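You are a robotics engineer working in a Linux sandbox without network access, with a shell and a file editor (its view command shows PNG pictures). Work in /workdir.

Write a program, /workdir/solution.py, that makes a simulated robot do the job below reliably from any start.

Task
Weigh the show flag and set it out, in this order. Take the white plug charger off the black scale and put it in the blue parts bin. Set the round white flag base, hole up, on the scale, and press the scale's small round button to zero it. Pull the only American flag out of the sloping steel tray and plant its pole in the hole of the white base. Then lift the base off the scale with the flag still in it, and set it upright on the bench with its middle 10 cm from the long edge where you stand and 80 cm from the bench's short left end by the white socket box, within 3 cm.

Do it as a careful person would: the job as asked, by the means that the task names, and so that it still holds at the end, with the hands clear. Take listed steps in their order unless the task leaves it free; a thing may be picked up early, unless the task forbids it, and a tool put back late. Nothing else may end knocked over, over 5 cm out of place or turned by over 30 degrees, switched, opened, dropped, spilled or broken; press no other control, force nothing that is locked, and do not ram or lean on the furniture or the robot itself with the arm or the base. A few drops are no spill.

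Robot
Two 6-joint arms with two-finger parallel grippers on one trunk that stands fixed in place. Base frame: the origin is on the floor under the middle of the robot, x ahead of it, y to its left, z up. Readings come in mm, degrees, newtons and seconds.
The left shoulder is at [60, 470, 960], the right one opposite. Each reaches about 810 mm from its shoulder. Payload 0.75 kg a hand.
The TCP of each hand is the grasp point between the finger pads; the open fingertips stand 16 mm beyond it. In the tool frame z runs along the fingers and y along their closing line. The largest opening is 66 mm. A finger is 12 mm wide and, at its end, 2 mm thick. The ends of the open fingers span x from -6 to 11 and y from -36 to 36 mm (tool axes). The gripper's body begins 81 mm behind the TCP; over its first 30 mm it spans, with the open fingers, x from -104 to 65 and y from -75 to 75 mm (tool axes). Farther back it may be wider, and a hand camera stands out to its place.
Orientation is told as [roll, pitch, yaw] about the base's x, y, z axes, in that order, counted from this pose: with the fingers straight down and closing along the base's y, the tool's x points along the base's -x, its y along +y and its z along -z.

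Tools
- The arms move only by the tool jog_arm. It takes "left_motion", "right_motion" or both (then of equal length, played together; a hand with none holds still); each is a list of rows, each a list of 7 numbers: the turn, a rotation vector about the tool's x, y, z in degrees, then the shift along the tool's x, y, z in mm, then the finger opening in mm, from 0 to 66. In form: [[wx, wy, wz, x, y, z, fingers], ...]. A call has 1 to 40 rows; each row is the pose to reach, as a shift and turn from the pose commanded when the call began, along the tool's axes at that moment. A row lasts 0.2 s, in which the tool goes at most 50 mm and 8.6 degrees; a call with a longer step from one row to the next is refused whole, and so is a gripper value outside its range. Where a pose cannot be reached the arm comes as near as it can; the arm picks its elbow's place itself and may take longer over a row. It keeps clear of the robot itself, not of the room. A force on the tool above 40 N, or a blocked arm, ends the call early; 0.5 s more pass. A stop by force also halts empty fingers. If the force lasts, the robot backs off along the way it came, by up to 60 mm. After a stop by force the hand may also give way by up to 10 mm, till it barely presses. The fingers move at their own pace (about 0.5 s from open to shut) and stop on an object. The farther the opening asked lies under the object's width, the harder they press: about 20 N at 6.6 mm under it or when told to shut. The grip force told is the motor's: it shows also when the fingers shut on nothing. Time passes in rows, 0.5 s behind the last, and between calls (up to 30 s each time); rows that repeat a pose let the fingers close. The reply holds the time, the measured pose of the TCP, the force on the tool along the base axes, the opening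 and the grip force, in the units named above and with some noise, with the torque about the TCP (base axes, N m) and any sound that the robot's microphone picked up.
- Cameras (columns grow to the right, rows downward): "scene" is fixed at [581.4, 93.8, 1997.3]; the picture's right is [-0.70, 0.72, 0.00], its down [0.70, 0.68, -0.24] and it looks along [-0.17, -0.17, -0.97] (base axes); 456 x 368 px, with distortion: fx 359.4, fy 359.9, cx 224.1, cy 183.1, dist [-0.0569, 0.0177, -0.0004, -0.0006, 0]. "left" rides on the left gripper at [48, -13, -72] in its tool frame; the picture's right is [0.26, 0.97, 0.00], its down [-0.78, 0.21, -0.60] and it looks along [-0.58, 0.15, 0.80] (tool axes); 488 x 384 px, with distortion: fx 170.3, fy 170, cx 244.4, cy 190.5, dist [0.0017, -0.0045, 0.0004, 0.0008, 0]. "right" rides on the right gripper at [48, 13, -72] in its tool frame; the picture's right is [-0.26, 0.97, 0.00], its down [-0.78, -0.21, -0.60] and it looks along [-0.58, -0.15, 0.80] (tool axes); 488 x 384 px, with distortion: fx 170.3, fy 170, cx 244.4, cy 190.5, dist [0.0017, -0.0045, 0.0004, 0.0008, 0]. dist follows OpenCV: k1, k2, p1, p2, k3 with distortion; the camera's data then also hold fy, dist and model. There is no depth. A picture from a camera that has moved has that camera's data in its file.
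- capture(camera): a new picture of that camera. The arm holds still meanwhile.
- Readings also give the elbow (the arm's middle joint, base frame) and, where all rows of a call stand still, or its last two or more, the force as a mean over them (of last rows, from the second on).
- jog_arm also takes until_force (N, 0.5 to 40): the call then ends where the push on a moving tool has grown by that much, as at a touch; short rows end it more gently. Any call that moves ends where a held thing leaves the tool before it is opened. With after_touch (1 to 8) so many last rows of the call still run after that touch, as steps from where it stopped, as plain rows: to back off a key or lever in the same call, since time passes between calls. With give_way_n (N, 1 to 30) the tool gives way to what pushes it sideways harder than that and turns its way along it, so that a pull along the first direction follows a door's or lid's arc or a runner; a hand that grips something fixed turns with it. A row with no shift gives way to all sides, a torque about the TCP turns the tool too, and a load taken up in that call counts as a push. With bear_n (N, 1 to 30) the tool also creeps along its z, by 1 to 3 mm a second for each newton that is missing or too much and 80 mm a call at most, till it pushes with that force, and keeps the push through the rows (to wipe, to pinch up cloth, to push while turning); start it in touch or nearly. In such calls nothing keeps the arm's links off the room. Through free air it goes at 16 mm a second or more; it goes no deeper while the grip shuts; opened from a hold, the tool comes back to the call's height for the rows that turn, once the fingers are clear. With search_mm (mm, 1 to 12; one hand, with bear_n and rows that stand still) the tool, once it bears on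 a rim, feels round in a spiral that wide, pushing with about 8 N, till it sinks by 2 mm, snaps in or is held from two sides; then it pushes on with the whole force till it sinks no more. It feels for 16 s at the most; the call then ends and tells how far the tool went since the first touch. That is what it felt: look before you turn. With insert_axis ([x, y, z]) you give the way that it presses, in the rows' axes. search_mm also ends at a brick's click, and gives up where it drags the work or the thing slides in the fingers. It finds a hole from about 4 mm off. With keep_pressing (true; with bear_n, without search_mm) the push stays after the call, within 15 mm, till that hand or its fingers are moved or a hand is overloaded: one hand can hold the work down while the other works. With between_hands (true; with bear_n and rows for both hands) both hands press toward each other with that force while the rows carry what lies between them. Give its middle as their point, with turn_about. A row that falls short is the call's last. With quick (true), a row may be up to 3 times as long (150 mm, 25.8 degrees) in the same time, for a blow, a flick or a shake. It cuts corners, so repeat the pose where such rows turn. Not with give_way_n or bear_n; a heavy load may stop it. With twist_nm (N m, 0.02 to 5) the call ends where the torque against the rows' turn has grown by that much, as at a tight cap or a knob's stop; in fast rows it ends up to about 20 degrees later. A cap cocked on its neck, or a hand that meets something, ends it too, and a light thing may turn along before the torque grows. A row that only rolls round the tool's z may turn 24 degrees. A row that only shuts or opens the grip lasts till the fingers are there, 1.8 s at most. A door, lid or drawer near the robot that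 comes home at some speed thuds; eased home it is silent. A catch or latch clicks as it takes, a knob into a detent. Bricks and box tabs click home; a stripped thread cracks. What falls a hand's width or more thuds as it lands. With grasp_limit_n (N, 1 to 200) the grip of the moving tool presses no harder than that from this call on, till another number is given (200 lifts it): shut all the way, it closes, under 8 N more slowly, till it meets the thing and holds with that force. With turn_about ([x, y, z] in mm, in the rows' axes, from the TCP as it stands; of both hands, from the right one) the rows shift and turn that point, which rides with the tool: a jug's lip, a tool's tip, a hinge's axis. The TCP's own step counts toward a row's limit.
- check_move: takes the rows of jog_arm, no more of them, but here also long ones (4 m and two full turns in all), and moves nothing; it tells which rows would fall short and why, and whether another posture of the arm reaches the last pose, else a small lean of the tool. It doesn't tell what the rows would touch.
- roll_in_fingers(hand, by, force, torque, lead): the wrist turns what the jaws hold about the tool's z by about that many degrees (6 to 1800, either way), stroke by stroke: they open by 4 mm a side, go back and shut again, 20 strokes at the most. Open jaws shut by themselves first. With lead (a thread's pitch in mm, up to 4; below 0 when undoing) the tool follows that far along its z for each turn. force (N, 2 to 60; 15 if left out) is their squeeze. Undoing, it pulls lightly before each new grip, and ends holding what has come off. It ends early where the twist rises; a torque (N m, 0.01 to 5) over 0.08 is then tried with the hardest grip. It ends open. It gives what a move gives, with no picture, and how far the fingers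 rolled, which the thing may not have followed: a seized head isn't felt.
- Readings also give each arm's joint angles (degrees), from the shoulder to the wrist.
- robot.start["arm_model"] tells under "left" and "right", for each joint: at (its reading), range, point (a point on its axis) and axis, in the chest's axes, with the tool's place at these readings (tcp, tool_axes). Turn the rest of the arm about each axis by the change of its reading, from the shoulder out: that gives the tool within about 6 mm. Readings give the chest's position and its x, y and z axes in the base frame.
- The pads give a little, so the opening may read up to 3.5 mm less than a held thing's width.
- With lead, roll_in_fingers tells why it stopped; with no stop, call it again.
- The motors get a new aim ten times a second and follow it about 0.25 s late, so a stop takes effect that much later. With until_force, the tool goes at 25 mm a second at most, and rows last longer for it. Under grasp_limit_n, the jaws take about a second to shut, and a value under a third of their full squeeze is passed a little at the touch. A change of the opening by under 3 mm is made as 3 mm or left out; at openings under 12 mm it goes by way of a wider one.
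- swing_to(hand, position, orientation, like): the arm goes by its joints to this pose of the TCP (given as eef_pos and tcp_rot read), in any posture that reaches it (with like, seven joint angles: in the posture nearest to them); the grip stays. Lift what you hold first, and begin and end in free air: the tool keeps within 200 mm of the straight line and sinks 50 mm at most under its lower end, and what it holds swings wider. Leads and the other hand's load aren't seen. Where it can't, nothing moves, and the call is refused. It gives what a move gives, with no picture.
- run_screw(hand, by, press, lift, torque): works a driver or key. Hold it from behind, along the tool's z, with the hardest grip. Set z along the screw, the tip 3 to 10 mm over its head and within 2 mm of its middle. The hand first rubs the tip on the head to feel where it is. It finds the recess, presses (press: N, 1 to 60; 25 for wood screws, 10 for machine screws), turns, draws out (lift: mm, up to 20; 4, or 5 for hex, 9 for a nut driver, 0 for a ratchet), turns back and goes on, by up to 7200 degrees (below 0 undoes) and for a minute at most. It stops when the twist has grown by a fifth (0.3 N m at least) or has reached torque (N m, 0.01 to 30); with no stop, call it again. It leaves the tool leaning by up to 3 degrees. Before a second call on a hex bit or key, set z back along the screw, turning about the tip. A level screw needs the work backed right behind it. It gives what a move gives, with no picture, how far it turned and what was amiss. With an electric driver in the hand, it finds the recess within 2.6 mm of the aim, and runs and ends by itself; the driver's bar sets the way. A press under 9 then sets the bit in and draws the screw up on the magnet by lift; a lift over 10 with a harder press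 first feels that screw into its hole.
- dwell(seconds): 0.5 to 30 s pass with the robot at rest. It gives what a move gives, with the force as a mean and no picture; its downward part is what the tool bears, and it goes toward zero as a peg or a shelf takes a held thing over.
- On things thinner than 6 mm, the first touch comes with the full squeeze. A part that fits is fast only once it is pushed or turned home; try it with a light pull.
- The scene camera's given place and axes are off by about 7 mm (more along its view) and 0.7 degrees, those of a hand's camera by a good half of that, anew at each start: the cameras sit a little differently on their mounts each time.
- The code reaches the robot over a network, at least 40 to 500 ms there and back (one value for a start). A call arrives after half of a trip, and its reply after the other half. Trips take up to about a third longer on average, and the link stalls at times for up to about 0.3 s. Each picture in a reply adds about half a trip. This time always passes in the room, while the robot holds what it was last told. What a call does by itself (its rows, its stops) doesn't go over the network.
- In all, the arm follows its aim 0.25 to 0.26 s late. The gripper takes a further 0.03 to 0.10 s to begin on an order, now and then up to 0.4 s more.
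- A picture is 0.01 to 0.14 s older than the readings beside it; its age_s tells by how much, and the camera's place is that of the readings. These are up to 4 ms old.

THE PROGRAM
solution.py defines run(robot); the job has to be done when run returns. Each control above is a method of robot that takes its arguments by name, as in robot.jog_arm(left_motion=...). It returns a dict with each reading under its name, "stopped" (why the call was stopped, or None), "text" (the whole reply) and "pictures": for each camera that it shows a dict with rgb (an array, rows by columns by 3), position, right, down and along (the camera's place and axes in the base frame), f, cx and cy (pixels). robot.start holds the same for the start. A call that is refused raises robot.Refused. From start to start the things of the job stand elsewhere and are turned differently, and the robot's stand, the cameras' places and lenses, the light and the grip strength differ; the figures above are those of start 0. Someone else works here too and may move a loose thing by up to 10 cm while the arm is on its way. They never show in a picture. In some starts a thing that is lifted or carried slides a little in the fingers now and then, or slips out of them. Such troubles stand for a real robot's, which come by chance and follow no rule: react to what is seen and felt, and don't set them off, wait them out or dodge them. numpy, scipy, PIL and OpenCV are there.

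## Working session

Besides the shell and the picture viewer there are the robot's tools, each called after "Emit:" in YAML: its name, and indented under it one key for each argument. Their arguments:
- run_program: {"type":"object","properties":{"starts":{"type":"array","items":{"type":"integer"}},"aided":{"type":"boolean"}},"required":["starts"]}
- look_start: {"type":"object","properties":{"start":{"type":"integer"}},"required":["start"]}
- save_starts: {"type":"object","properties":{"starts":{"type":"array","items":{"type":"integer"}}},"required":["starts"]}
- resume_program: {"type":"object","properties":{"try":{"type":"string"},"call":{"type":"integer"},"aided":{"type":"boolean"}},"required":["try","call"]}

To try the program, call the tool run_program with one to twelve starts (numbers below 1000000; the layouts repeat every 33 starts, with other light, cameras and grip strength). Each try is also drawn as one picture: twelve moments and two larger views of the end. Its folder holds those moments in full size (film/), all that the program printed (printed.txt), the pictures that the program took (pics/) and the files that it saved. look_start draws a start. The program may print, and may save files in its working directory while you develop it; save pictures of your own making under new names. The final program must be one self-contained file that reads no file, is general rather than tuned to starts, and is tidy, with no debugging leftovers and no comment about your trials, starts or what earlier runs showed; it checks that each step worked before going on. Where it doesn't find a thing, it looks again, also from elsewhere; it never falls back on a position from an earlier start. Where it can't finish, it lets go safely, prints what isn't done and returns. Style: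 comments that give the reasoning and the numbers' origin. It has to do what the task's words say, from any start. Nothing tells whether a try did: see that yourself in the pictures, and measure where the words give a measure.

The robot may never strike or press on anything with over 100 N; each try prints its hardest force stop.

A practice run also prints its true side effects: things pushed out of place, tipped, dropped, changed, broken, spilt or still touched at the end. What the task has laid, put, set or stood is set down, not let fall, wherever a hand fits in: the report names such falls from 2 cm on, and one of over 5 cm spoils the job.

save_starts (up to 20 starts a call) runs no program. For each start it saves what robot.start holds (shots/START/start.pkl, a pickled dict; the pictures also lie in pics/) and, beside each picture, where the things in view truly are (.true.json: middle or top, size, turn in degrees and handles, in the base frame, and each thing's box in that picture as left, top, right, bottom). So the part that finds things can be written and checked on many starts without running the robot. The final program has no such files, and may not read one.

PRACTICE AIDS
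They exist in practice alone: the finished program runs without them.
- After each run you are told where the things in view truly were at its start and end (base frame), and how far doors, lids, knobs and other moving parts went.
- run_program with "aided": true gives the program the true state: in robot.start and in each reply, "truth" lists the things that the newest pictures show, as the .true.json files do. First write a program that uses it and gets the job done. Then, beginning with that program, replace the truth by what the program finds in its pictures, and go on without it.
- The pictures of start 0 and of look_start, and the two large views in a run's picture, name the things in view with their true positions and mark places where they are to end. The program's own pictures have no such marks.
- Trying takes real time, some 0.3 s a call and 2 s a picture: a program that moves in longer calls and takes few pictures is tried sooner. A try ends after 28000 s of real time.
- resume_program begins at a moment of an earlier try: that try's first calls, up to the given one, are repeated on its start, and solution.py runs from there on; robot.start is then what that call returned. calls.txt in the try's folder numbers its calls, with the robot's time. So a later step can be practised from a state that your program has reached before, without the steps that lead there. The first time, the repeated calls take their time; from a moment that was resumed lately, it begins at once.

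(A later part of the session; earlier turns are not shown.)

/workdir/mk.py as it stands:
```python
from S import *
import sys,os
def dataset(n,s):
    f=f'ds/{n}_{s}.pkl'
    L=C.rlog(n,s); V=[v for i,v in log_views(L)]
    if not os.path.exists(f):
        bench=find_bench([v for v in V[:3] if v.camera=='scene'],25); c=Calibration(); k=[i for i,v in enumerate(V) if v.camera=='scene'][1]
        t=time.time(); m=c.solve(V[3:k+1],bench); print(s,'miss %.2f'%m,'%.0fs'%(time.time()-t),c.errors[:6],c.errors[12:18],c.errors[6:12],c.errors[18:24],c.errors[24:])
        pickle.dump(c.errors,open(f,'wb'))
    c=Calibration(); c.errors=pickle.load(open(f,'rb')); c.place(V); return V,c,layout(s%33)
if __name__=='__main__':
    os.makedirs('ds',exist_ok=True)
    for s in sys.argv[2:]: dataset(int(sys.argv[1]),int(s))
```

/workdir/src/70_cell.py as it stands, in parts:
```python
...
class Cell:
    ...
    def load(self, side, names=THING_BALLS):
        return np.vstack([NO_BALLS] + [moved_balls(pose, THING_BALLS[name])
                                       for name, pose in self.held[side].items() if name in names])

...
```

```bash
cd /workdir; cat src/35_find.py | sed -n 1,200p; python - <<'EOF'
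import pickle,numpy as np
st=pickle.load(open('/workdir/runs/041_start102/states.pkl','rb'))
last=None
for k in sorted(k for k in st if isinstance(k,int)):
    b=st[k]['bench']
    if b is not None and (last is None or np.abs(b-last).max()>1e-6): print(k,b[:3,3].round(1),np.degrees(np.arctan2(b[1,0],b[0,0])).round(2)); last=b
print({n:p[:3,3].round() for n,p in st['survey']['things'].items()})
EOF
```

```text
# ---------------------------------------------------------------------------------------------
# Finding the things by their outlines
# ---------------------------------------------------------------------------------------------

def slab(length, width, rounding, *heights, middle=0.0):
    """Points round a rectangle with rounded corners (or a circle), at each of these heights."""
    angles = np.radians(np.arange(7.5, 360, 15))
    ring = np.c_[np.cos(angles), np.sin(angles)]
    ring = rounding * ring + np.sign(ring) * (np.array([length, width]) / 2 - rounding) + [middle, 0]
    return np.vstack([np.c_[ring, np.full(len(ring), float(z))] for z in heights])


@dataclass
class Appearance:
    """What tells a thing from its surroundings in a picture."""

    tone: object        # the quality of colour in which it differs from them
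    parts: list         # convex parts, the whole first: their points, and +1 if they are higher in tone, 0 if either way
    face: float         # the height of the outline that is seen from straight above
    yaws: np.ndarray    # the ways it may be turned
    slack: float = 0.5  # how well its edges keep to the outline


APPEARANCES = {
    # The scale is black, but where it mirrors a lamp it is lighter than the bench. Its rim is bevelled.
    "scale": Appearance(lightness, [(np.vstack([slab(222, 172, 20, 3), slab(217, 167, 20, SCALE_HEIGHT)]), 0),
                                    (slab(25, 61, 1, SCALE_HEIGHT, middle=DISPLAY[0]), 1)],
                        SCALE_HEIGHT, np.arange(-60, 61, 3), 1.5),
    "charger": Appearance(lightness, [(slab(42, 36, 5, 3, 23), 1)], 23, np.arange(0, 180, 10)),
    "base": Appearance(lightness, [(slab(71, 71, 35.5, 4.5), 1)], 4.5, np.zeros(1)),
    "bin": Appearance(blueness, [(np.vstack([slab(140, 90, 2, 0), slab(146, 98, 6, 64)]), 1)], 64, np.arange(0, 180, 3)),
}


def silhouette(points, eye, count):
    """Even steps round the outline of a convex part as an eye sees it, and the outward directions."""
    nearest = np.clip(eye, points.min(0), points.max(0)) - eye      # looking this way, all of it lies ahead
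    axes = np.linalg.svd([nearest])[2]
    rays = (points - eye) @ axes.T
    corners = points[cv2.convexHull(np.float32(rays[:, 1:] / rays[:, :1]), returnPoints=False)[:, 0]]
    sides = np.roll(corners, -1, 0) - corners
    lengths = np.linalg.norm(sides, axis=1)
    marks = (np.arange(count) + 0.5) / count * lengths.sum()
    k = np.searchsorted(np.cumsum(lengths), marks)
    spots = corners[k] + sides[k] * (1 - (np.cumsum(lengths)[k] - marks) / lengths[k])[:, None]
    outward = unit(np.cross(sides[k], spots - eye))
    return spots, outward * np.sign((outward * (spots - points.mean(0))).sum(1))[:, None]


def pixel_size(view, points):
    """How many mm of a level surface one pixel covers there, in the worse direction."""
    rays = points - view.eye
    return (rays * rays).sum(-1) / np.maximum(-rays[..., 2], 1) / view.focal[0]


def likely_poses(look, views, area, floor, count=4):
    """The places within an area where the edges seen from above best follow the thing's outline."""
    step = 2.5
    reach = int(max(np.linalg.norm(points[:, :2], axis=1).max() for points, _ in look.parts) / step) + 2
    grid = level_grid(*(np.array(area) + [-reach * step, reach * step]), floor + look.face, step)
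    edges, weights = 0, 1e-3
    for view in views:
        slope = np.array(np.gradient(cv2.GaussianBlur(look.tone(view.look_up(grid)), (5, 5), 1)))
        weight = np.isfinite(slope).all(0) / (4 + pixel_size(view, grid) ** 2)
        edges = edges + np.nan_to_num(slope / (np.hypot(*slope) + 0.04)) * weight      # any clear edge counts alike
        weights = weights + weight
    scores = []
    for yaw in look.yaws:
        kernel = np.zeros((2, 2 * reach + 1, 2 * reach + 1))
        for points, sign in look.parts:
            spots, outward = silhouette(apply(turn("z", yaw), points), 5000 * UP, 60)
            for (i, j), normal in zip(np.round(spots[:, :2] / step).astype(int) + reach, outward[:, :2]):
                kernel[:, i, j] -= (sign or -1) * normal
        scores.append(sum(cv2.filter2D(edges[k] / weights, -1, kernel[k]) for k in (0, 1))[reach:-reach, reach:-reach])
    best = np.max(scores, 0)
    peaks = np.argwhere(best == maximum_filter(best, 9))
    return [shift([*grid[i + reach, j + reach, :2], floor]) @ turn("z", look.yaws[np.argmax([s[i, j] for s in scores])])
            for i, j in sorted(peaks, key=lambda ij: -best[tuple(ij)])[:count]]


def likely_leans(views, scale, count=3):
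    """The same for a base that has been dropped, and rests aslant with its disc across the scale's edge."""
    edge, outward = silhouette(slab(217, 167, 20, SCALE_HEIGHT), 5000 * UP, 180)
    poses = np.vstack([scale @ shift(edge) @ swivel(np.degrees(np.arcsin(SCALE_HEIGHT / slope)) * np.cross(UP, outward))
                       @ shift((slope - 35.5) * outward) for slope in range(36, 72, 3)])
    inner, outer = (apply(poses, slab(width, width, width / 2, 4.5)) for width in (65, 79))
    steps = np.array([lightness(view.look_up(inner) - view.look_up(outer)) for view in views])
    return list(poses[np.argsort(-np.nan_to_num(np.clip(steps, 0, 0.5)).sum((0, 2)))[:count]])


def edge_offsets(view, tone, pose, points, sign, search):
    """Looks across a convex part's outline for its edge, up to search mm to either side.

    Returns rows of a point on the outline, the outward direction, how far out the edge was found
    (NaN if not at all) and the size of a pixel there; none for what the view does not show.
    """
    spots, outward = silhouette(points, pos(inverse(pose) @ view.pose), 48 if np.ptp(points) < 100 else 96)
    spots, outward = apply(pose, spots), outward @ pose[:3, :3].T
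    size = 1 / np.linalg.norm(view.project(spots + outward)[0] - view.project(spots)[0], axis=1)
    across = np.arange(-1, 1.001, 1 / 16) * (search + 2 * size[:, None])
    samples = spots[:, None] + across[..., None] * outward[:, None]
    drop = (tone(view.look_up(samples - 0.7 * size[:, None, None] * outward[:, None]))
            - tone(view.look_up(samples + 0.7 * size[:, None, None] * outward[:, None])))
    seen = np.isfinite(drop[:, 10:-10]).all(1) & (size < 5)
    drop = np.nan_to_num(sign * drop if sign else np.abs(drop))
    # Of several edges the nearer one is preferred; its place is the middle of the drop's peak.
    peak = np.argmax(np.minimum(drop, 0.5 + 0.1 * drop) * np.hanning(45)[6:-6], axis=1)[:, None]
    height, place = np.take_along_axis(drop, peak, 1), np.take_along_axis(across, peak, 1)
    mass = np.maximum(drop - height / 2, 1e-9) * (np.abs(across - place) < 2 * size[:, None]) + 1e-12
    offset = np.where(height[:, 0] > 0.06, (mass * across).sum(1) / mass.sum(1), np.nan)
    return np.c_[spots, outward, offset, size][seen]


def robust_fit(effect, offset, noise, stiffness, search):
    """The change that explains most offsets (NaN for none), and each one's miss in units of its noise."""
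    change = np.zeros(len(stiffness))
    for spread in np.geomspace(2 * search, 1.5, 6):
        miss = np.nan_to_num((offset - effect @ change) / noise, nan=1e9)
        weight = 1 / noise ** 2 / (1 + (miss / spread) ** 2) ** 2
        change = np.linalg.solve(effect.T @ (effect * weight[:, None]) + np.diag(stiffness),
                                 effect.T @ (weight * np.nan_to_num(offset)))
    return change, miss


def fit_outline(look, views, pose, searches=(6, 3, 1.5)):
    """Shifts and turns a thing on its support till its outlines lie on edges in the sharpest views.

    Also tells the share of the outline that then does, for its worst part; NaN if too little is in sight.
    """
    views = sorted((view for view in views if view.sees(apply(pose, look.parts[0][0])).mean() > 0.1),
                   key=lambda view: pixel_size(view, pos(pose)))[:8]
    for search in searches:
        parts = [np.vstack([np.zeros((0, 8))] + [edge_offsets(view, look.tone, pose, *part, search) for view in views])
                 for part in look.parts]
        if len(parts[0]) < 20:
            return pose, np.nan
        parts = [part for part in parts if len(part) >= 20]
        spots, outward, offset, size = (np.vstack(parts)[:, k] for k in (slice(0, 3), slice(3, 6), 6, 7))
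        # Unknowns: x, y, the turn (as mm at 50 mm), and how far blur and bloom widen every outline.
        effect = np.c_[outward[:, :2], np.cross(spots - pos(pose), outward)[:, 2] / 50, size]
        noise = np.hypot(look.slack, 0.4 * size)
        change, miss = robust_fit(effect, offset, noise, [0.1, 0.1, 1, 5], search)
        pose = shift([*change[:2], 0]) @ pose @ turn("z", np.degrees(change[2] / 50) * (len(look.yaws) > 1))
    owner = np.repeat(np.arange(len(parts)), [len(part) for part in parts])
    return pose, (np.bincount(owner, (np.abs(miss) < 1.5) / noise ** 2) / np.bincount(owner, 1 / noise ** 2)).min()


def trim_bench(views, bench):
    """The bench's corner to about 2 mm, from its thin white edging in steep views; or None."""
    offsets = np.arange(-60, 61.0)
    corner = []
    for across, along, span in ((0, 1, (-900, -20)), (1, 0, (20, 730))):
        points = np.zeros((60, len(offsets), 3))
        points[..., across], points[..., along] = offsets, np.linspace(*span, 60)[:, None]
        points = apply(bench, points)
        profile = np.zeros(len(offsets))
        for view in views:
            light = lightness(view.look_up(points))
            ridge = light - np.maximum(np.roll(light, 7, 1), np.roll(light, -7, 1))
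            profile += np.nan_to_num(np.clip(ridge, 0, 0.5) * (pixel_size(view, points) < 5)).sum(0)
        best = 8 + int(np.argmax(profile[8:-8]))
        if profile[best] < 1 + 2 * np.median(profile):
            return None
        corner.append(offsets[best])
    return bench @ shift([corner[0] + 6, corner[1] - 6, 0])     # the top begins inside the edging


def white_area(view, grid):
    """How many cells of a 1 mm grid in the blue bin show a white thing, leaving aside parts under 21 mm wide."""
    colours = view.look_up(grid)
    blue, light = blueness(colours), lightness(colours)
    white = (blue < np.nanmedian(blue) - 0.25) & (light > np.nanmedian(light))
    return cv2.morphologyEx(np.uint8(white), cv2.MORPH_OPEN, cv2.getStructuringElement(cv2.MORPH_ELLIPSE, (21, 21))).sum()


def zero_likeness(view, scale):
    """How well the scale's display matches "0 g": the correlation with a ring that has nothing before it.

    The writing is centred, so with more digits none of them stands at this place.
    """
    display = replace(APPEARANCES["scale"], parts=APPEARANCES["scale"].parts[1:], slack=0.5)
    refined, share = fit_outline(display, [view], scale)
    scale, step, play = refined if share > 0.5 else scale, 0.5, 5
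    grid = level_grid((-9.5, 12.5), (-1, 25), 0, step)
    ring = np.abs(np.hypot((grid[..., 0] - 1.5) / 6.3, (grid[..., 1] - 8) / 3.8) - 1) < 0.24
    model = cv2.GaussianBlur(np.float32(ring), (0, 0), 1.5)[play:-play, play:-play]
    light = lightness(view.sample(view.log_rgb, view.project(apply(scale @ shift(DISPLAY), grid))[0], 0.0))
    return cv2.matchTemplate(-light, model, cv2.TM_CCOEFF_NORMED).max()


def best_line(scores, shares, slant):
    """The straight line down an image that gathers the highest score, and that score.

    shares tells how far down each row lies, from 0 to 1. The line is given as each row's column,
    counted from the middle; from end to end it crosses slant columns at most.
    """
    limit = scores.shape[1] // 2
    ends = np.array([pair for pair in itertools.product(range(-limit, limit + 1), repeat=2)
                     if abs(pair[0] - pair[1]) <= slant])
    columns = ends[:, :1] * (1 - shares) + ends[:, 1:] * shares
1 [337.5 685.  790. ] 0.0
299 [334.5 641.  790. ] 0.0
{'scale': array([488., 186., 790.]), 'charger': array([478., 196., 808.]), 'base': array([588., -82., 790.]), 'bin': array([416., 336., 790.]), 'pole': array([ 540., -453.,  947.]), 'cloth': array([ 540., -453.,  947.])}
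```

```bash
cd /workdir; sed -n 260,330p src/35_find.py; grep -n "def find_bench" -A48 src/*.py | cut -d- -f3- | head -70; cat tb.py | head -30
```

```text
def fit_hub(view, base):
    """Shifts the base across a view till its outlines lie on edges; tells the share of them that then do.

    Those of disc, hub and hole all count, since glare may wash out any of them.
    """
    across = unit(np.cross(UP, pos(base) - view.eye))
    parts = ((slab(71, 71, 35.5, 0, 6), 1), (np.vstack([slab(26, 26, 13, 7), slab(19, 19, 9.5, HUB_HEIGHT)]), 0),
             (slab(HOLE_WIDTH, HOLE_WIDTH, HOLE_WIDTH / 2, HUB_HEIGHT), -1))
    for search in (6, 2, 1):
        edges = [edge_offsets(view, brightness, base, points, sign, search) for points, sign in parts]
        owner = np.repeat(np.eye(3), [len(part) for part in edges], 0)
        outward, offset, size = (np.vstack(edges)[:, k] for k in (slice(3, 6), 6, 7))
        # Unknowns: the shift sideways and upward, and how far blur and bloom widen each outline.
        effect = np.c_[outward @ across, outward[:, 2], owner * size[:, None]]
        noise = np.hypot(0.15, 0.3 * size) * (owner @ [1.5, 1, 2])
        change, miss = robust_fit(effect, offset, noise, [0.01, 0.01, 3, 3, 3], 2 * search)
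        base = shift(change[0] * across + change[1] * UP) @ base
    shares = owner.T @ (np.abs(miss) < 1.5) / np.maximum(owner.sum(0), 12)
    return base, shares @ [0.4, 0.4, 0.2]       # any dark speck passes for the hole


def sight_hub(view, base):
    """The ray from the camera to the middle of the hub's top, if that is within 10 mm of its place; or None."""
    across = unit(np.cross(UP, pos(base) - view.eye))
    base, share = max((fit_hub(view, shift(aside * across) @ base) for aside in (0, -5, 5)), key=lambda fit: fit[1])
    return pos(base) + HUB_HEIGHT * UP - view.eye if share > 0.42 else None     # false fits stay under 0.4


def has_tipped(view, base, tool):
    """Whether a held base has tipped between the fingers: its disc then stands out much better at another angle."""
    pivot, angles, contrasts = tool @ shift([4, 0, 9]), np.arange(-40, 61, 4), []
    for pose in pivot @ turn("y", angles) @ inverse(pivot) @ base:
        spots, outward = silhouette(slab(71, 71, 35.5, 0, 6), pos(inverse(pose) @ view.pose), 60)
        inner, outer = lightness(view.look_up(np.array([apply(pose, spots + k * outward) for k in (-3, 3)])))
        contrasts.append(np.nan_to_num(np.clip(2 * (inner - outer), -1, 1)).mean())
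    return max(contrasts) > np.compress(np.abs(angles) <= 8, contrasts).max() + 0.25    # glare makes up to 0.15


def foot_height(view, flag):
    """How far up the flag's own axis a view shows the pole to begin, or NaN.

    From there on the colour is more like the pole's, as seen just above, than like that beside it.
    """
    heights = np.arange(-40, 30, 0.5)
    sight = unit(pos(flag) - view.eye)
    across = unit(np.cross(flag[:3, 2], sight))
    points = apply(flag, heights[:, None] * UP)[:, None] + np.outer([-0.8, 0, 0.8], across)
    middle, one, other = (np.stack([3 * yellowness(colours), blueness(colours), 0.7 * lightness(colours)], -1).mean(1)
                          for colours in pole_and_sides(view, points, across))
    seen = np.flatnonzero(np.isfinite(middle + one + other).all(1))
    if len(seen) < 40:
        return np.nan
    unlike_pole = np.linalg.norm(middle - np.median(middle[seen[-24:]], 0), axis=1)
    unlike_sides = np.minimum(*(np.linalg.norm(middle - side, axis=1) for side in (one, other)))
    evidence = ((unlike_sides - unlike_pole) / (unlike_sides + unlike_pole + 0.1))[seen]
    start = int(np.argmax(np.cumsum(evidence[::-1])[::-1]))
    if start < 6 or evidence[start:].mean() < 0.2:
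        return np.nan
    steepness = abs(sight @ flag[:3, 2])        # seen aslant, the round end seems to reach farther
    return heights[seen[start]] + 0.7 * POLE_WIDTH / 2 * steepness / np.sqrt(1 - steepness ** 2)


src/30_view.py:119:def find_bench(views, play):
    """The pose of the bench's near left corner, or None; play is how far the views may be off.

    Its sides show as a step from the brown top to white edging and, but for the near side where
    the frame may show, on to blue floor. The bench stands square to the robot.
    """
    step = 2.5
    grid = level_grid((150, 1350), (-1300, 1150), BENCH_TOP, step)
    colours = np.array([view.look_up(grid) for view in views])
    light, blue = lightness(colours), blueness(colours)
    sides = []
    for axis, inward in ((1, 1), (1, -1), (2, -1), (2, 1)):         # near, far, left, right
        def inside(image, distance):
            return np.roll(image, -inward * round(distance / step), axis)
        edging = np.minimum(inside(light, 2.5) - inside(light, 10), inside(light, 2.5) - inside(light, -5) + 0.3)
        floor = inside(blue, -5) - inside(blue, 10)
        brown = np.abs(inside(blue, 10) - inside(blue, 30)) + np.abs(inside(light, 10) - inside(light, 30)) < 0.25
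        line = np.nan_to_num(np.clip(edging / 0.4, 0, 1) + np.clip(floor / 0.5 - 0.2, 0, 1)) * brown
        sides.append(np.cumsum(line.max(0), 2 - axis) * step)
    deep, long = np.round(BENCH_SIZE / step).astype(int)
    i, j = np.meshgrid(np.arange(grid.shape[0] - deep), np.arange(long, grid.shape[1]), indexing="ij")
    near = sides[0][i, j] - sides[0][i, j - long * 2 // 3]          # the tray hides the rest
    far = sides[1][i + deep, j] - sides[1][i + deep, j - long]
    left = sides[2][i + deep, j] - sides[2][i, j]
    right = sides[3][i + deep, j - long] - sides[3][i + deep * 2 // 5, j - long]
    # The near and left sides set the corner; their opposites need to fit only within the play.
    size = 2 * round(play / step) + 1
    far, right = (0.6 * maximum_filter(side, size) + 0.1 * side for side in (far, right))
    best = np.unravel_index(np.argmax(near + far + left + right), i.shape)
    if min(near[best] + far[best], left[best] + right[best]) < 100:
        return None
    return shift(grid[i[best], j[best]])


from mk import *
for s in [0,2,9,11,20,23]:
    V,c,o=dataset(10,s); print(s,pos(o['bench']),pos(find_bench(V,5))-pos(o['bench']))
V,c,o=dataset(10,11); x,y,_=pos(o['bench'])
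g=level_grid((x-100,x+850),(y-250,y+250),790,2.5)
vs=sorted(V,key=lambda v:-v.sees(g).mean())[:5]
V,c,o=dataset(10,0); x,y,_=pos(o['bench'])
g2=level_grid((x-100,x+850),(y-250,y+250),790,2.5)
vs2=sorted(V,key=lambda v:-v.sees(g2).mean())[:5]
show(vs,g,'v/a.png',5);show(vs2,g2,'v/b.png',5)
cv2.imwrite('v/a.png',np.vstack([cv2.imread('v/a.png'),cv2.imread('v/b.png')]))
```

View /workdir/runs/041_start102/pics/000_scene.png

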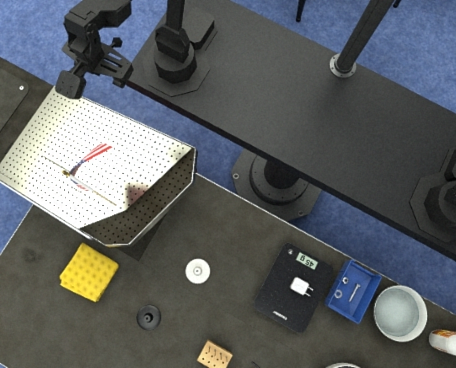

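```bash
cd /workdir && wc -l src/* && cat src/20_world.py src/30_view.py
```

```text
   158 src/10_kin.py
   270 src/20_world.py
   152 src/30_view.py
   323 src/35_find.py
   155 src/40_calib.py
   185 src/50_arm.py
   261 src/70_cell.py
   208 src/80_move.py
   285 src/85_flag.py
   199 src/90_job.py
  2196 total
# ---------------------------------------------------------------------------------------------
# Shapes: the robot as balls, the room as boxes. Sizes were measured in the hand cameras' pictures.
# ---------------------------------------------------------------------------------------------

BENCH_TOP = 790.0
BENCH_SIZE = np.array([750.0, 1370.0])      # between the outer sides of its white edging
GOAL = np.array([100.0, -800.0, 0.0])       # the task's measures, from the bench's near left corner
TRAY = shift([206, -1100, 184]) @ turn("x", 13)     # from that corner: the socket in the tray's face

# A thing's own axes start in the middle of its underside, with z up.
SCALE_HEIGHT = 18.0
PAN, BUTTON, DISPLAY = np.array([[18, 0, 18.0], [-86.5, -56, 21], [-86, 0, 18]])
HUB_HEIGHT, HOLE_WIDTH, HOLE_DEPTH = 32.0, 6.0, 25.0
CHARGER_WIDTH = 36.0        # its prongs show poorly, so room is left for them at both ends of its x
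# The flag's axes start at the pole's foot, with z along the pole and the cloth toward x.
POLE_LENGTH, POLE_WIDTH, SOCKET_DEPTH, CLOTH_START = 278.0, 4.6, 28.0, 148.0

# Each ball is x, y, z and radius in tool axes. A finger's y counts outward from its pad.
FINGER_BALLS = np.array([
    [-1, 1, 12, 4], [5, 1, 12, 4], [-1, 4, 0, 6], [7, 4, 0, 6], [0, 8, -14, 9], [8, 8, -14, 9],
    [1, 12, -29, 12], [10, 12, -29, 12], [1, 15, -45, 14], [13, 15, -45, 14], [-1, 15, -60, 14],
    [20, 15, -60, 14], [5, 14, -74, 16.0]])
HAND_BALLS = np.array([
    [-8, -52, -102, 26], [-8, -18, -104, 28], [-8, 18, -104, 28], [-8, 52, -102, 26],     # rails
    [-4, 0, -138, 32], [0, 0, -170, 32], [30, 0, -96, 18],                                # wrist
    [-50, 0, -124, 22], [-84, -9, -110, 25], [-84, 9, -110, 25.0]])                       # top block
CAMERA_BALL = {"left": [53, -13, -80, 15], "right": [53, 13, -80, 15]}
# Along the forearm from the wrist, and along the upper arm from the elbow: share of the way, radius.
FOREARM_BALLS = np.array([[0, 36], [.11, 34], [.22, 34], [.33, 34], [.45, 28], [.56, 28], [.67, 28],
                          [.8, 42], [1, 52]])
UPPER_ARM_BALLS = np.array([[.2, 45], [.4, 45], [.6, 45], [.8, 50], [1, 55]])
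NO_BALLS = np.zeros((0, 4))


def ball_row(first, last, radius, count):
    return np.c_[np.linspace(first, last, count), np.full(count, float(radius))]


def moved_balls(pose, balls):
    centres = apply(pose, balls[:, :3])
    return np.concatenate([centres, np.broadcast_to(balls[:, 3:], centres.shape[:-1] + (1,))], -1)


def arm_balls(side, joints, gap, load=NO_BALLS):
    """The balls of an arm, and of what it holds (load, in tool axes), at these joint angles."""
    elbow, wrist, tool = links(side, joints)
    finger = FINGER_BALLS + [0, gap / 2, 0, 0]
    parts = [moved_balls(tool, np.vstack([finger, finger * [1, -1, 1, 1], HAND_BALLS,
                                          CAMERA_BALL[side], load]))]
    for first, last, balls in ((wrist, elbow, FOREARM_BALLS), (elbow, SHOULDER[side], UPPER_ARM_BALLS)):
        centres = first[..., None, :] + balls[:, :1] * (last - first)[..., None, :]
        parts.append(np.concatenate([centres, np.broadcast_to(balls[:, 1:], centres.shape[:-1] + (1,))], -1))
    return np.concatenate(parts, -2)


def box(pose, x, y, z, rounding=0.0, soft=False):
    """A box that spans the ranges x, y and z of a pose's axes, with rounded edges.

    A soft one always leaves a clearance of 10 mm: it is avoided, but brushed if there is no other way.
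    """
    low, high = np.array([x, y, z], float).T
    halves = np.maximum((high - low) / 2 - rounding, 0)
    return inverse(pose @ shift((low + high) / 2)), halves, rounding, 10 if soft else -np.inf


def furniture_boxes(bench, tight):
    """The bench with the tray bolted to it, and the space taken by what stands about on it."""
    tray = bench @ TRAY
    tip = tray @ shift([-146, 151, 0])
    slab = (-50, -2 if tight else 4)            # 45 thick; the room for error is given up only in need
    return [
        box(bench, (0, 750), (-1370, 0), (-300, 0)),
        box(bench, (-25, 310), (-1600, -1020), (0, 110)),               # the tray's legs
        box(tray, (-237, 86), (-420, 60), slab, 5),                     # its face
        box(tip @ turn("z", -17), (0, 222), (-90, 5), slab, 5),         # its pointed upper end
        box(tip @ turn("z", 25.5), (-100, 0), (-70, 5), slab, 5),
        box(tray, (-237, -150), (40, 112), slab, 5),
        box(tray, (78, 88), (-420, 36), (0, 22)),                       # its far lip
        box(tray, (-36, 12), (-300, -88), (0, 72)),                     # the pins stuck in it
        box(bench, (395, 750), (-1370, 0), (0, 45)),                    # the back row of things
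        box(bench, (405, 465), (-720, -630), (0, 105)),                 # ... with a block of needles
        box(bench, (-20, 520), (-175, 100), (0, 290)),                  # bottle, socket box, other flag
        box(bench, (-5, 155), (-350, -190), (-80, 55), 40),             # bowl
        box(bench, (240, 490), (-405, -175), (-80, 70), 40),            # turntable
        box(np.eye(4), (-300, 170), (-700, 700), (600, 835)),           # the robot's own base plate
    ]


def thing_boxes(name, pose):
    if name == "scale":
        return [box(pose, (-110, 110), (-85, 85), (0, SCALE_HEIGHT))]
    if name == "charger":
        return [box(pose, (-22, 22), (-18, 18), (0, 24)), box(pose, (-39, 39), (-12, 12), (9, 15))]
    if name == "base":
        return [box(pose, (-34, 34), (-34, 34), (0, 6)), box(pose, (-12, 12), (-12, 12), (0, HUB_HEIGHT))]
    if name == "bin":
        return [box(pose, (-75, 75), (-50, -46), (0, 65)), box(pose, (-75, 75), (46, 50), (0, 65)),
                box(pose, (-75, -70), (-50, 50), (0, 65)), box(pose, (70, 75), (-50, 50), (0, 65)),
                box(pose, (-70, 70), (-46, 46), (0, 14))]               # the floor with loose parts
    if name == "pole":
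        return [box(pose, (-3, 3), (-3, 3), (0, POLE_LENGTH), 3)]
    return [box(pose, (0, 50), (-12, 12), (CLOTH_START - 10, 255), 10, soft=True),      # the cloth,
            box(pose, (40, 112), (-45, 45), (108, 205), 25, soft=True)]                 # which droops outward


THING_BALLS = {
    "charger": np.array([[x, y, 12, radius] for y in (-6, 6)
                         for x, radius in ((-33, 6), (-11, 13), (0, 13), (11, 13), (33, 6))], float),
    "base": np.array([[30 * np.cos(a), 30 * np.sin(a), 5, 6] for a in np.arange(10) * np.pi / 5]),
    "pole": ball_row([0, 0, 4], [0, 0, POLE_LENGTH], 4, 18),
    "cloth": np.array([[30, 0, 165, 22], [25, 0, 220, 22], [70, 0, 145, 28], [70, 0, 190, 25],
                       [95, 28, 122, 20], [95, -28, 150, 20.0]]),
}


class Space:
    """The obstacles that one arm has to keep clear of, with its finger gap and what it holds."""

    def __init__(self, side, gap, boxes, balls=NO_BALLS, load=NO_BALLS):
        self.side, self.gap, self.balls, self.load = side, gap, balls, load
        self.frames, self.halves, self.roundings, floors = (np.array(part) for part in zip(*boxes))
        self.floors = np.r_[floors, -np.inf, -np.inf]

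    def gaps(self, balls):
        """The distances from each box, and from the other arm as a whole, to some balls."""
        outside = np.maximum(np.abs(apply(self.frames, balls[:, :3])) - self.halves[:, None], 0)
        to_boxes = np.sqrt(np.einsum("bnk,bnk->bn", outside, outside)) - self.roundings[:, None]
        to_arm = (cdist(balls[:, :3], self.balls[:, :3]) - self.balls[:, 3]).min(1, initial=1e3)
        return np.vstack([to_boxes, to_arm]) - balls[:, 3]

    def distances(self, joints):
        """For each row of joint angles, the distance to each obstacle; -inf if out of range.

        The shoulder counts as one, and with it the line above it: with the wrist near that, the arm loses its way.
        """
        rows = np.reshape(joints, (-1, 6))
        result = np.full((len(rows), len(self.frames) + 2), -np.inf)
        usable = np.flatnonzero(in_range(rows))
        for first in range(0, len(usable), 100):
            part = usable[first:first + 100]
            balls = arm_balls(self.side, rows[part], self.gap, self.load)
            result[part, :-1] = self.gaps(balls.reshape(-1, 4)).reshape(-1, *balls.shape[:2]).min(2).T
            result[part, -1] = np.minimum(wrist_reach(rows[part]) - 60,
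                                          np.linalg.norm(balls[:, 0, :3] - SHOULDER[self.side], axis=1) - 150)
        return result.reshape(np.shape(joints)[:-1] + result.shape[1:])

    def in_sight(self, eye, target, size):
        """Whether no obstacle hides a place, leaving aside what lies within its size of it."""
        points = target + np.arange(size, np.linalg.norm(eye - target), 6)[:, None] * unit(eye - target)
        return not len(points) or self.gaps(np.c_[points, np.full(len(points), 4)]).min() > 0

    def clearance(self, joints):
        return np.maximum(self.distances(joints), self.floors).min(-1)

    def strain(self, poses, least=1.0):
        """How awkward each tool pose is: about 1 for each near obstacle or nearly straight joint.

        It is infinite out of reach, and with less than the least clearance.
        """
        joints = joints_for(self.side, poses)
        apart = self.distances(joints)
        free = np.maximum(apart, self.floors).min(-1) >= least
        q = np.moveaxis(joints, -1, 0)
        stretch = np.exp((JOINT_LOW[2] - q[2]) / 12)
        posture = (stretch + 3 * stretch ** 4 + np.exp((JOINT_LOW[4] - q[4]) / 10)
                   + (q[3] / 170) ** 4 + (q[5] / 170) ** 4)
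        nearness = np.where(apart > 0, np.exp(-np.abs(apart) / 10), 1 - apart / 15)
        return np.where(free, nearness.sum(-1) + posture, np.inf)

    def line_strain(self, poses, away, least=1.0):
        """The worst strain on the straight ways from the poses to where a shift puts them."""
        strain = self.strain(poses, least)
        away = np.broadcast_to(away, poses.shape[:-2] + (3,))
        for share in (0.15, 0.4, 0.7, 1.0):
            free = np.isfinite(strain)
            strain[free] = np.maximum(strain[free], self.strain(shift(share * away[free]) @ poses[free], least))
        return strain

    def approach_strain(self, poses, distance):
        """The same for coming straight along the fingers."""
        return self.line_strain(poses, -distance * poses[..., :3, 2])


# ---------------------------------------------------------------------------------------------
# Finding a way
# ---------------------------------------------------------------------------------------------

def find_path(first, last, low, high, lever, clearance, margin, rounds=600):
    """Corners of a free way between two states, by two random trees that grow together; or None.

    lever turns each coordinate into mm of travel. The margin tapers off toward an end that itself
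    lies nearer than that to an obstacle.
    """
    rng = np.random.default_rng(0)
    ends = np.array([first, last], float)
    slack = np.minimum(clearance(ends), margin) - 0.5
    if not np.isfinite(slack).all():
        return None

    def distance(a, b):
        return np.linalg.norm((a - b) * lever, axis=-1)

    def reach(a, b):
        """How far one gets from a toward b, and whether that is all the way."""
        states = np.linspace(a, b, int(distance(a, b) / 10) + 2)
        needed = np.minimum(margin, (slack + 0.1 * distance(states[:, None], ends)).min(1))
        blocked = np.flatnonzero(clearance(states) < needed)
        return (states[max(blocked[0] - 2, 0)], False) if len(blocked) else (b, True)

    def grow(tree, target, limit):
        nearest = int(np.argmin(distance(np.array([node for node, _ in tree]), target)))
        node = tree[nearest][0]
        share = min(1.0, limit / max(distance(node, target), 1e-9))
        state, arrived = reach(node, node + share * (target - node))
        if arrived or distance(state, node) > 5:
            tree.append((state, nearest))
        return arrived

    def branch(tree):
        states, index = [], len(tree) - 1
        while index is not None:
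            state, index = tree[index]
            states.append(state)
        return states

    if reach(*ends)[1]:
        return ends
    trees = [(ends[0], None)], [(ends[1], None)]
    for count in range(rounds):
        mine, theirs = trees[count % 2], trees[1 - count % 2]
        spread = (60 + 2 * count) / lever       # search near the straight way first
        between = ends[0] + rng.uniform() * (ends[1] - ends[0])
        size = len(mine)
        grow(mine, np.clip(between + spread * rng.normal(size=len(lever)), low, high), 200)
        if len(mine) > size and grow(theirs, mine[-1][0], np.inf):
            path = branch(trees[0])[::-1] + branch(trees[1])[1:]
            corners, at = [path[0]], 0
            while at < len(path) - 1:           # cut every corner that can be cut
                at = next(k for k in range(len(path) - 1, at, -1) if k == at + 1 or reach(path[at], path[k])[1])
                corners.append(path[at])
            return np.array(corners)
    return None


def joint_path(space, first, last, margin):
    """A free way between two postures as a list of legs (rows of joint angles), or None."""
    corners = find_path(first, last, JOINT_LOW, JOINT_HIGH, JOINT_LEVER, space.clearance, margin)
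    if corners is None:
        return None
    return [np.linspace(a, b, 30) for a, b in zip(corners, corners[1:])]


def upright_path(space, first, last, margin, ceiling):
    """The like between two tool poses, below a ceiling and with no more lean than lies between them."""
    lean = Rotation.align_vectors([UP], [first[:3, :3] @ last[2, :3]])[0].as_rotvec(degrees=True)
    heading = shift(-pos(first)) @ first
    swing = turn_of(last @ inverse(swivel(lean) @ heading))[2]

    def joints(states):     # x, y, z, the turn about the vertical, and the share of the lean
        return joints_for(space.side, shift(states[:, :3]) @ turn("z", states[:, 3]) @ swivel(states[:, 4:] * lean) @ heading)

    low, high = np.array([200, -900, BENCH_TOP, -120, 0]), np.array([850, 900, ceiling, 120, 1])
    corners = find_path(np.r_[pos(first), 0, 0], np.r_[pos(last), swing, 1], low, high,
                        np.array([1, 1, 1, 4, 1 + 4 * np.linalg.norm(lean)]),
                        lambda states: space.clearance(joints(states)), margin)
    if corners is None:
        return None
    return [joints(np.linspace(a, b, 60)) for a, b in zip(corners, corners[1:])]


# ---------------------------------------------------------------------------------------------
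# Pictures
# ---------------------------------------------------------------------------------------------

def read_joints(reply, side):
    """The six joint angles as the motors tell them; the reading has a dummy in third place."""
    return np.delete(np.array(reply[side + "_joint angles"], float), 2) * SENSE[side]


def read_pose(reply, side):
    """The tool's pose as the motors tell it."""
    pose = shift(reply[side + "_eef_pos"])
    pose[:3, :3] = Rotation.from_euler("xyz", reply[side + "_tcp_rot"], degrees=True).as_matrix()
    return pose @ aim(0, 0)


class View:
    """One picture with its camera's data, and which of its pixels the robot itself hides."""

    def __init__(self, camera, picture, reply):
        self.camera = camera
        self.rgb = np.asarray(picture["rgb"], np.uint8)
        self.log_rgb = np.log(self.rgb.astype(np.float32) + 8)     # in which the light's level cancels
        self.focal = np.array([picture["f"], picture.get("fy", picture["f"])], float)
        self.centre = np.array([picture["cx"], picture["cy"]], float)
        self.distortion = np.array(picture.get("dist", np.zeros(5)), float)
        self.told_pose = shift(picture["position"])
        self.told_pose[:3, :3] = Rotation.from_matrix(
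            np.array([picture["right"], picture["down"], picture["along"]], float).T).as_matrix()
        self.pose = self.told_pose
        self.joints = read_joints(reply, camera) if camera in SIDES else None
        self.free_depth = np.full(self.rgb.shape[:2], np.inf, np.float32)
        for side in SIDES:
            if side == camera:
                self._hide_fingers(read_pose(reply, side), reply[side + "_finger_gap"])
            else:
                self.hide_balls(arm_balls(side, read_joints(reply, side), reply[side + "_finger_gap"]))

    @property
    def eye(self):
        return pos(self.pose)

    def hide_balls(self, balls, margin=6):
        pixels, depths = self.project(balls[:, :3])
        for k in np.argsort(-depths):
            if depths[k] > 2 * balls[k, 3] and np.isfinite(pixels[k]).all():
                radius = self.focal[0] * (balls[k, 3] + margin) / depths[k]
                cv2.circle(self.free_depth, pixels[k].astype(int).tolist(), int(radius) + 1, float(depths[k]), -1)

    def _hide_fingers(self, tool, gap):
        # Each row: z, the span in x and the thickness of a finger, with 3 mm for the camera's error.
        sections = ((19, (-8, 12), 5), (-42, (-14, 29), 30), (-52, (-16, 34), 30), (-80, (-20, 20), 30))
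        for sense in (-1, 1):
            corners = [[x, sense * (gap / 2 + y), z] for z, xs, thick in sections for x in xs for y in (-2, thick)]
            seen = apply(inverse(self.pose) @ tool, corners)
            outline = self.centre + self.focal * seen[:, :2] / np.maximum(seen[:, 2:], 1)
            cv2.fillConvexPoly(self.free_depth, cv2.convexHull(outline.astype(np.int32)), 0.0)

    def project(self, points):
        """Pixels and depths of points; NaN pixels for what is behind or far beside the camera."""
        seen = (np.asarray(points, float) - self.eye) @ self.pose[:3, :3]
        depth = seen[..., 2]
        x, y = (seen[..., k] / np.maximum(depth, 1e-3) for k in (0, 1))
        r2 = np.where((depth > 5) & (x * x + y * y < 4), x * x + y * y, np.nan)
        k1, k2, p1, p2, k3 = self.distortion
        radial = 1 + r2 * (k1 + r2 * (k2 + r2 * k3))
        bent = np.stack([x * radial + 2 * p1 * x * y + p2 * (r2 + 2 * x * x),
                         y * radial + p1 * (r2 + 2 * y * y) + 2 * p2 * x * y], -1)
        return self.centre + self.focal * bent, depth

    def sample(self, image, pixels, outside=np.nan):
        """The image's values at pixels (a two-dimensional array of them)."""
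        places = np.nan_to_num(pixels, nan=-9).astype(np.float32)
        return cv2.remap(image, places, None, cv2.INTER_LINEAR, borderValue=(outside,) * 4)

    def sees(self, points):
        """Which points lie in the picture and are not hidden by the robot."""
        pixels, depth = self.project(points)
        column, row = np.moveaxis(np.nan_to_num(pixels, nan=-9).round().astype(int), -1, 0)
        height, width = self.free_depth.shape
        inside = (column > 1) & (column < width - 2) & (row > 1) & (row < height - 2)
        return inside & (depth < self.free_depth[row * inside, column * inside])

    def look_up(self, points):
        """The log colours at a two-dimensional array of points; NaN where they are not seen."""
        colours = self.sample(self.log_rgb, self.project(points)[0])
        colours[~self.sees(points)] = np.nan
        return colours

    def bearings(self, points):
        """Unit vectors toward points, in the camera's own axes."""
        return unit((points - self.eye) @ self.pose[:3, :3])


def level_grid(x, y, z, step):
    """The points of a level rectangle; looked up in a view they give a picture as from above."""
    xs, ys = np.meshgrid(np.arange(x[0], x[1], step), np.arange(y[0], y[1], step), indexing="ij")
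    return np.stack([xs, ys, np.full_like(xs, z)], -1)


def lightness(log_rgb):
    return log_rgb.mean(-1)


def brightness(log_rgb):
    """Unlike lightness, it leaves a blurred edge where it is."""
    return np.exp(log_rgb).mean(-1) / 90


def blueness(log_rgb):
    return log_rgb[..., 2] - log_rgb[..., 0]


def yellowness(log_rgb):
    """High for the flag's wooden pole, but not for its red stripes."""
    return log_rgb[..., 1] - log_rgb[..., 2]


def find_bench(views, play):
    """The pose of the bench's near left corner, or None; play is how far the views may be off.

    Its sides show as a step from the brown top to white edging and, but for the near side where
    the frame may show, on to blue floor. The bench stands square to the robot.
    """
    step = 2.5
    grid = level_grid((150, 1350), (-1300, 1150), BENCH_TOP, step)
    colours = np.array([view.look_up(grid) for view in views])
    light, blue = lightness(colours), blueness(colours)
    sides = []
    for axis, inward in ((1, 1), (1, -1), (2, -1), (2, 1)):         # near, far, left, right
        def inside(image, distance):
            return np.roll(image, -inward * round(distance / step), axis)
        edging = np.minimum(inside(light, 2.5) - inside(light, 10), inside(light, 2.5) - inside(light, -5) + 0.3)
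        floor = inside(blue, -5) - inside(blue, 10)
        brown = np.abs(inside(blue, 10) - inside(blue, 30)) + np.abs(inside(light, 10) - inside(light, 30)) < 0.25
        line = np.nan_to_num(np.clip(edging / 0.4, 0, 1) + np.clip(floor / 0.5 - 0.2, 0, 1)) * brown
        sides.append(np.cumsum(line.max(0), 2 - axis) * step)
    deep, long = np.round(BENCH_SIZE / step).astype(int)
    i, j = np.meshgrid(np.arange(grid.shape[0] - deep), np.arange(long, grid.shape[1]), indexing="ij")
    near = sides[0][i, j] - sides[0][i, j - long * 2 // 3]          # the tray hides the rest
    far = sides[1][i + deep, j] - sides[1][i + deep, j - long]
    left = sides[2][i + deep, j] - sides[2][i, j]
    right = sides[3][i + deep, j - long] - sides[3][i + deep * 2 // 5, j - long]
    # The near and left sides set the corner; their opposites need to fit only within the play.
    size = 2 * round(play / step) + 1
    far, right = (0.6 * maximum_filter(side, size) + 0.1 * side for side in (far, right))
    best = np.unravel_index(np.argmax(near + far + left + right), i.shape)
    if min(near[best] + far[best], left[best] + right[best]) < 100:
        return None
    return shift(grid[i[best], j[best]])
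```

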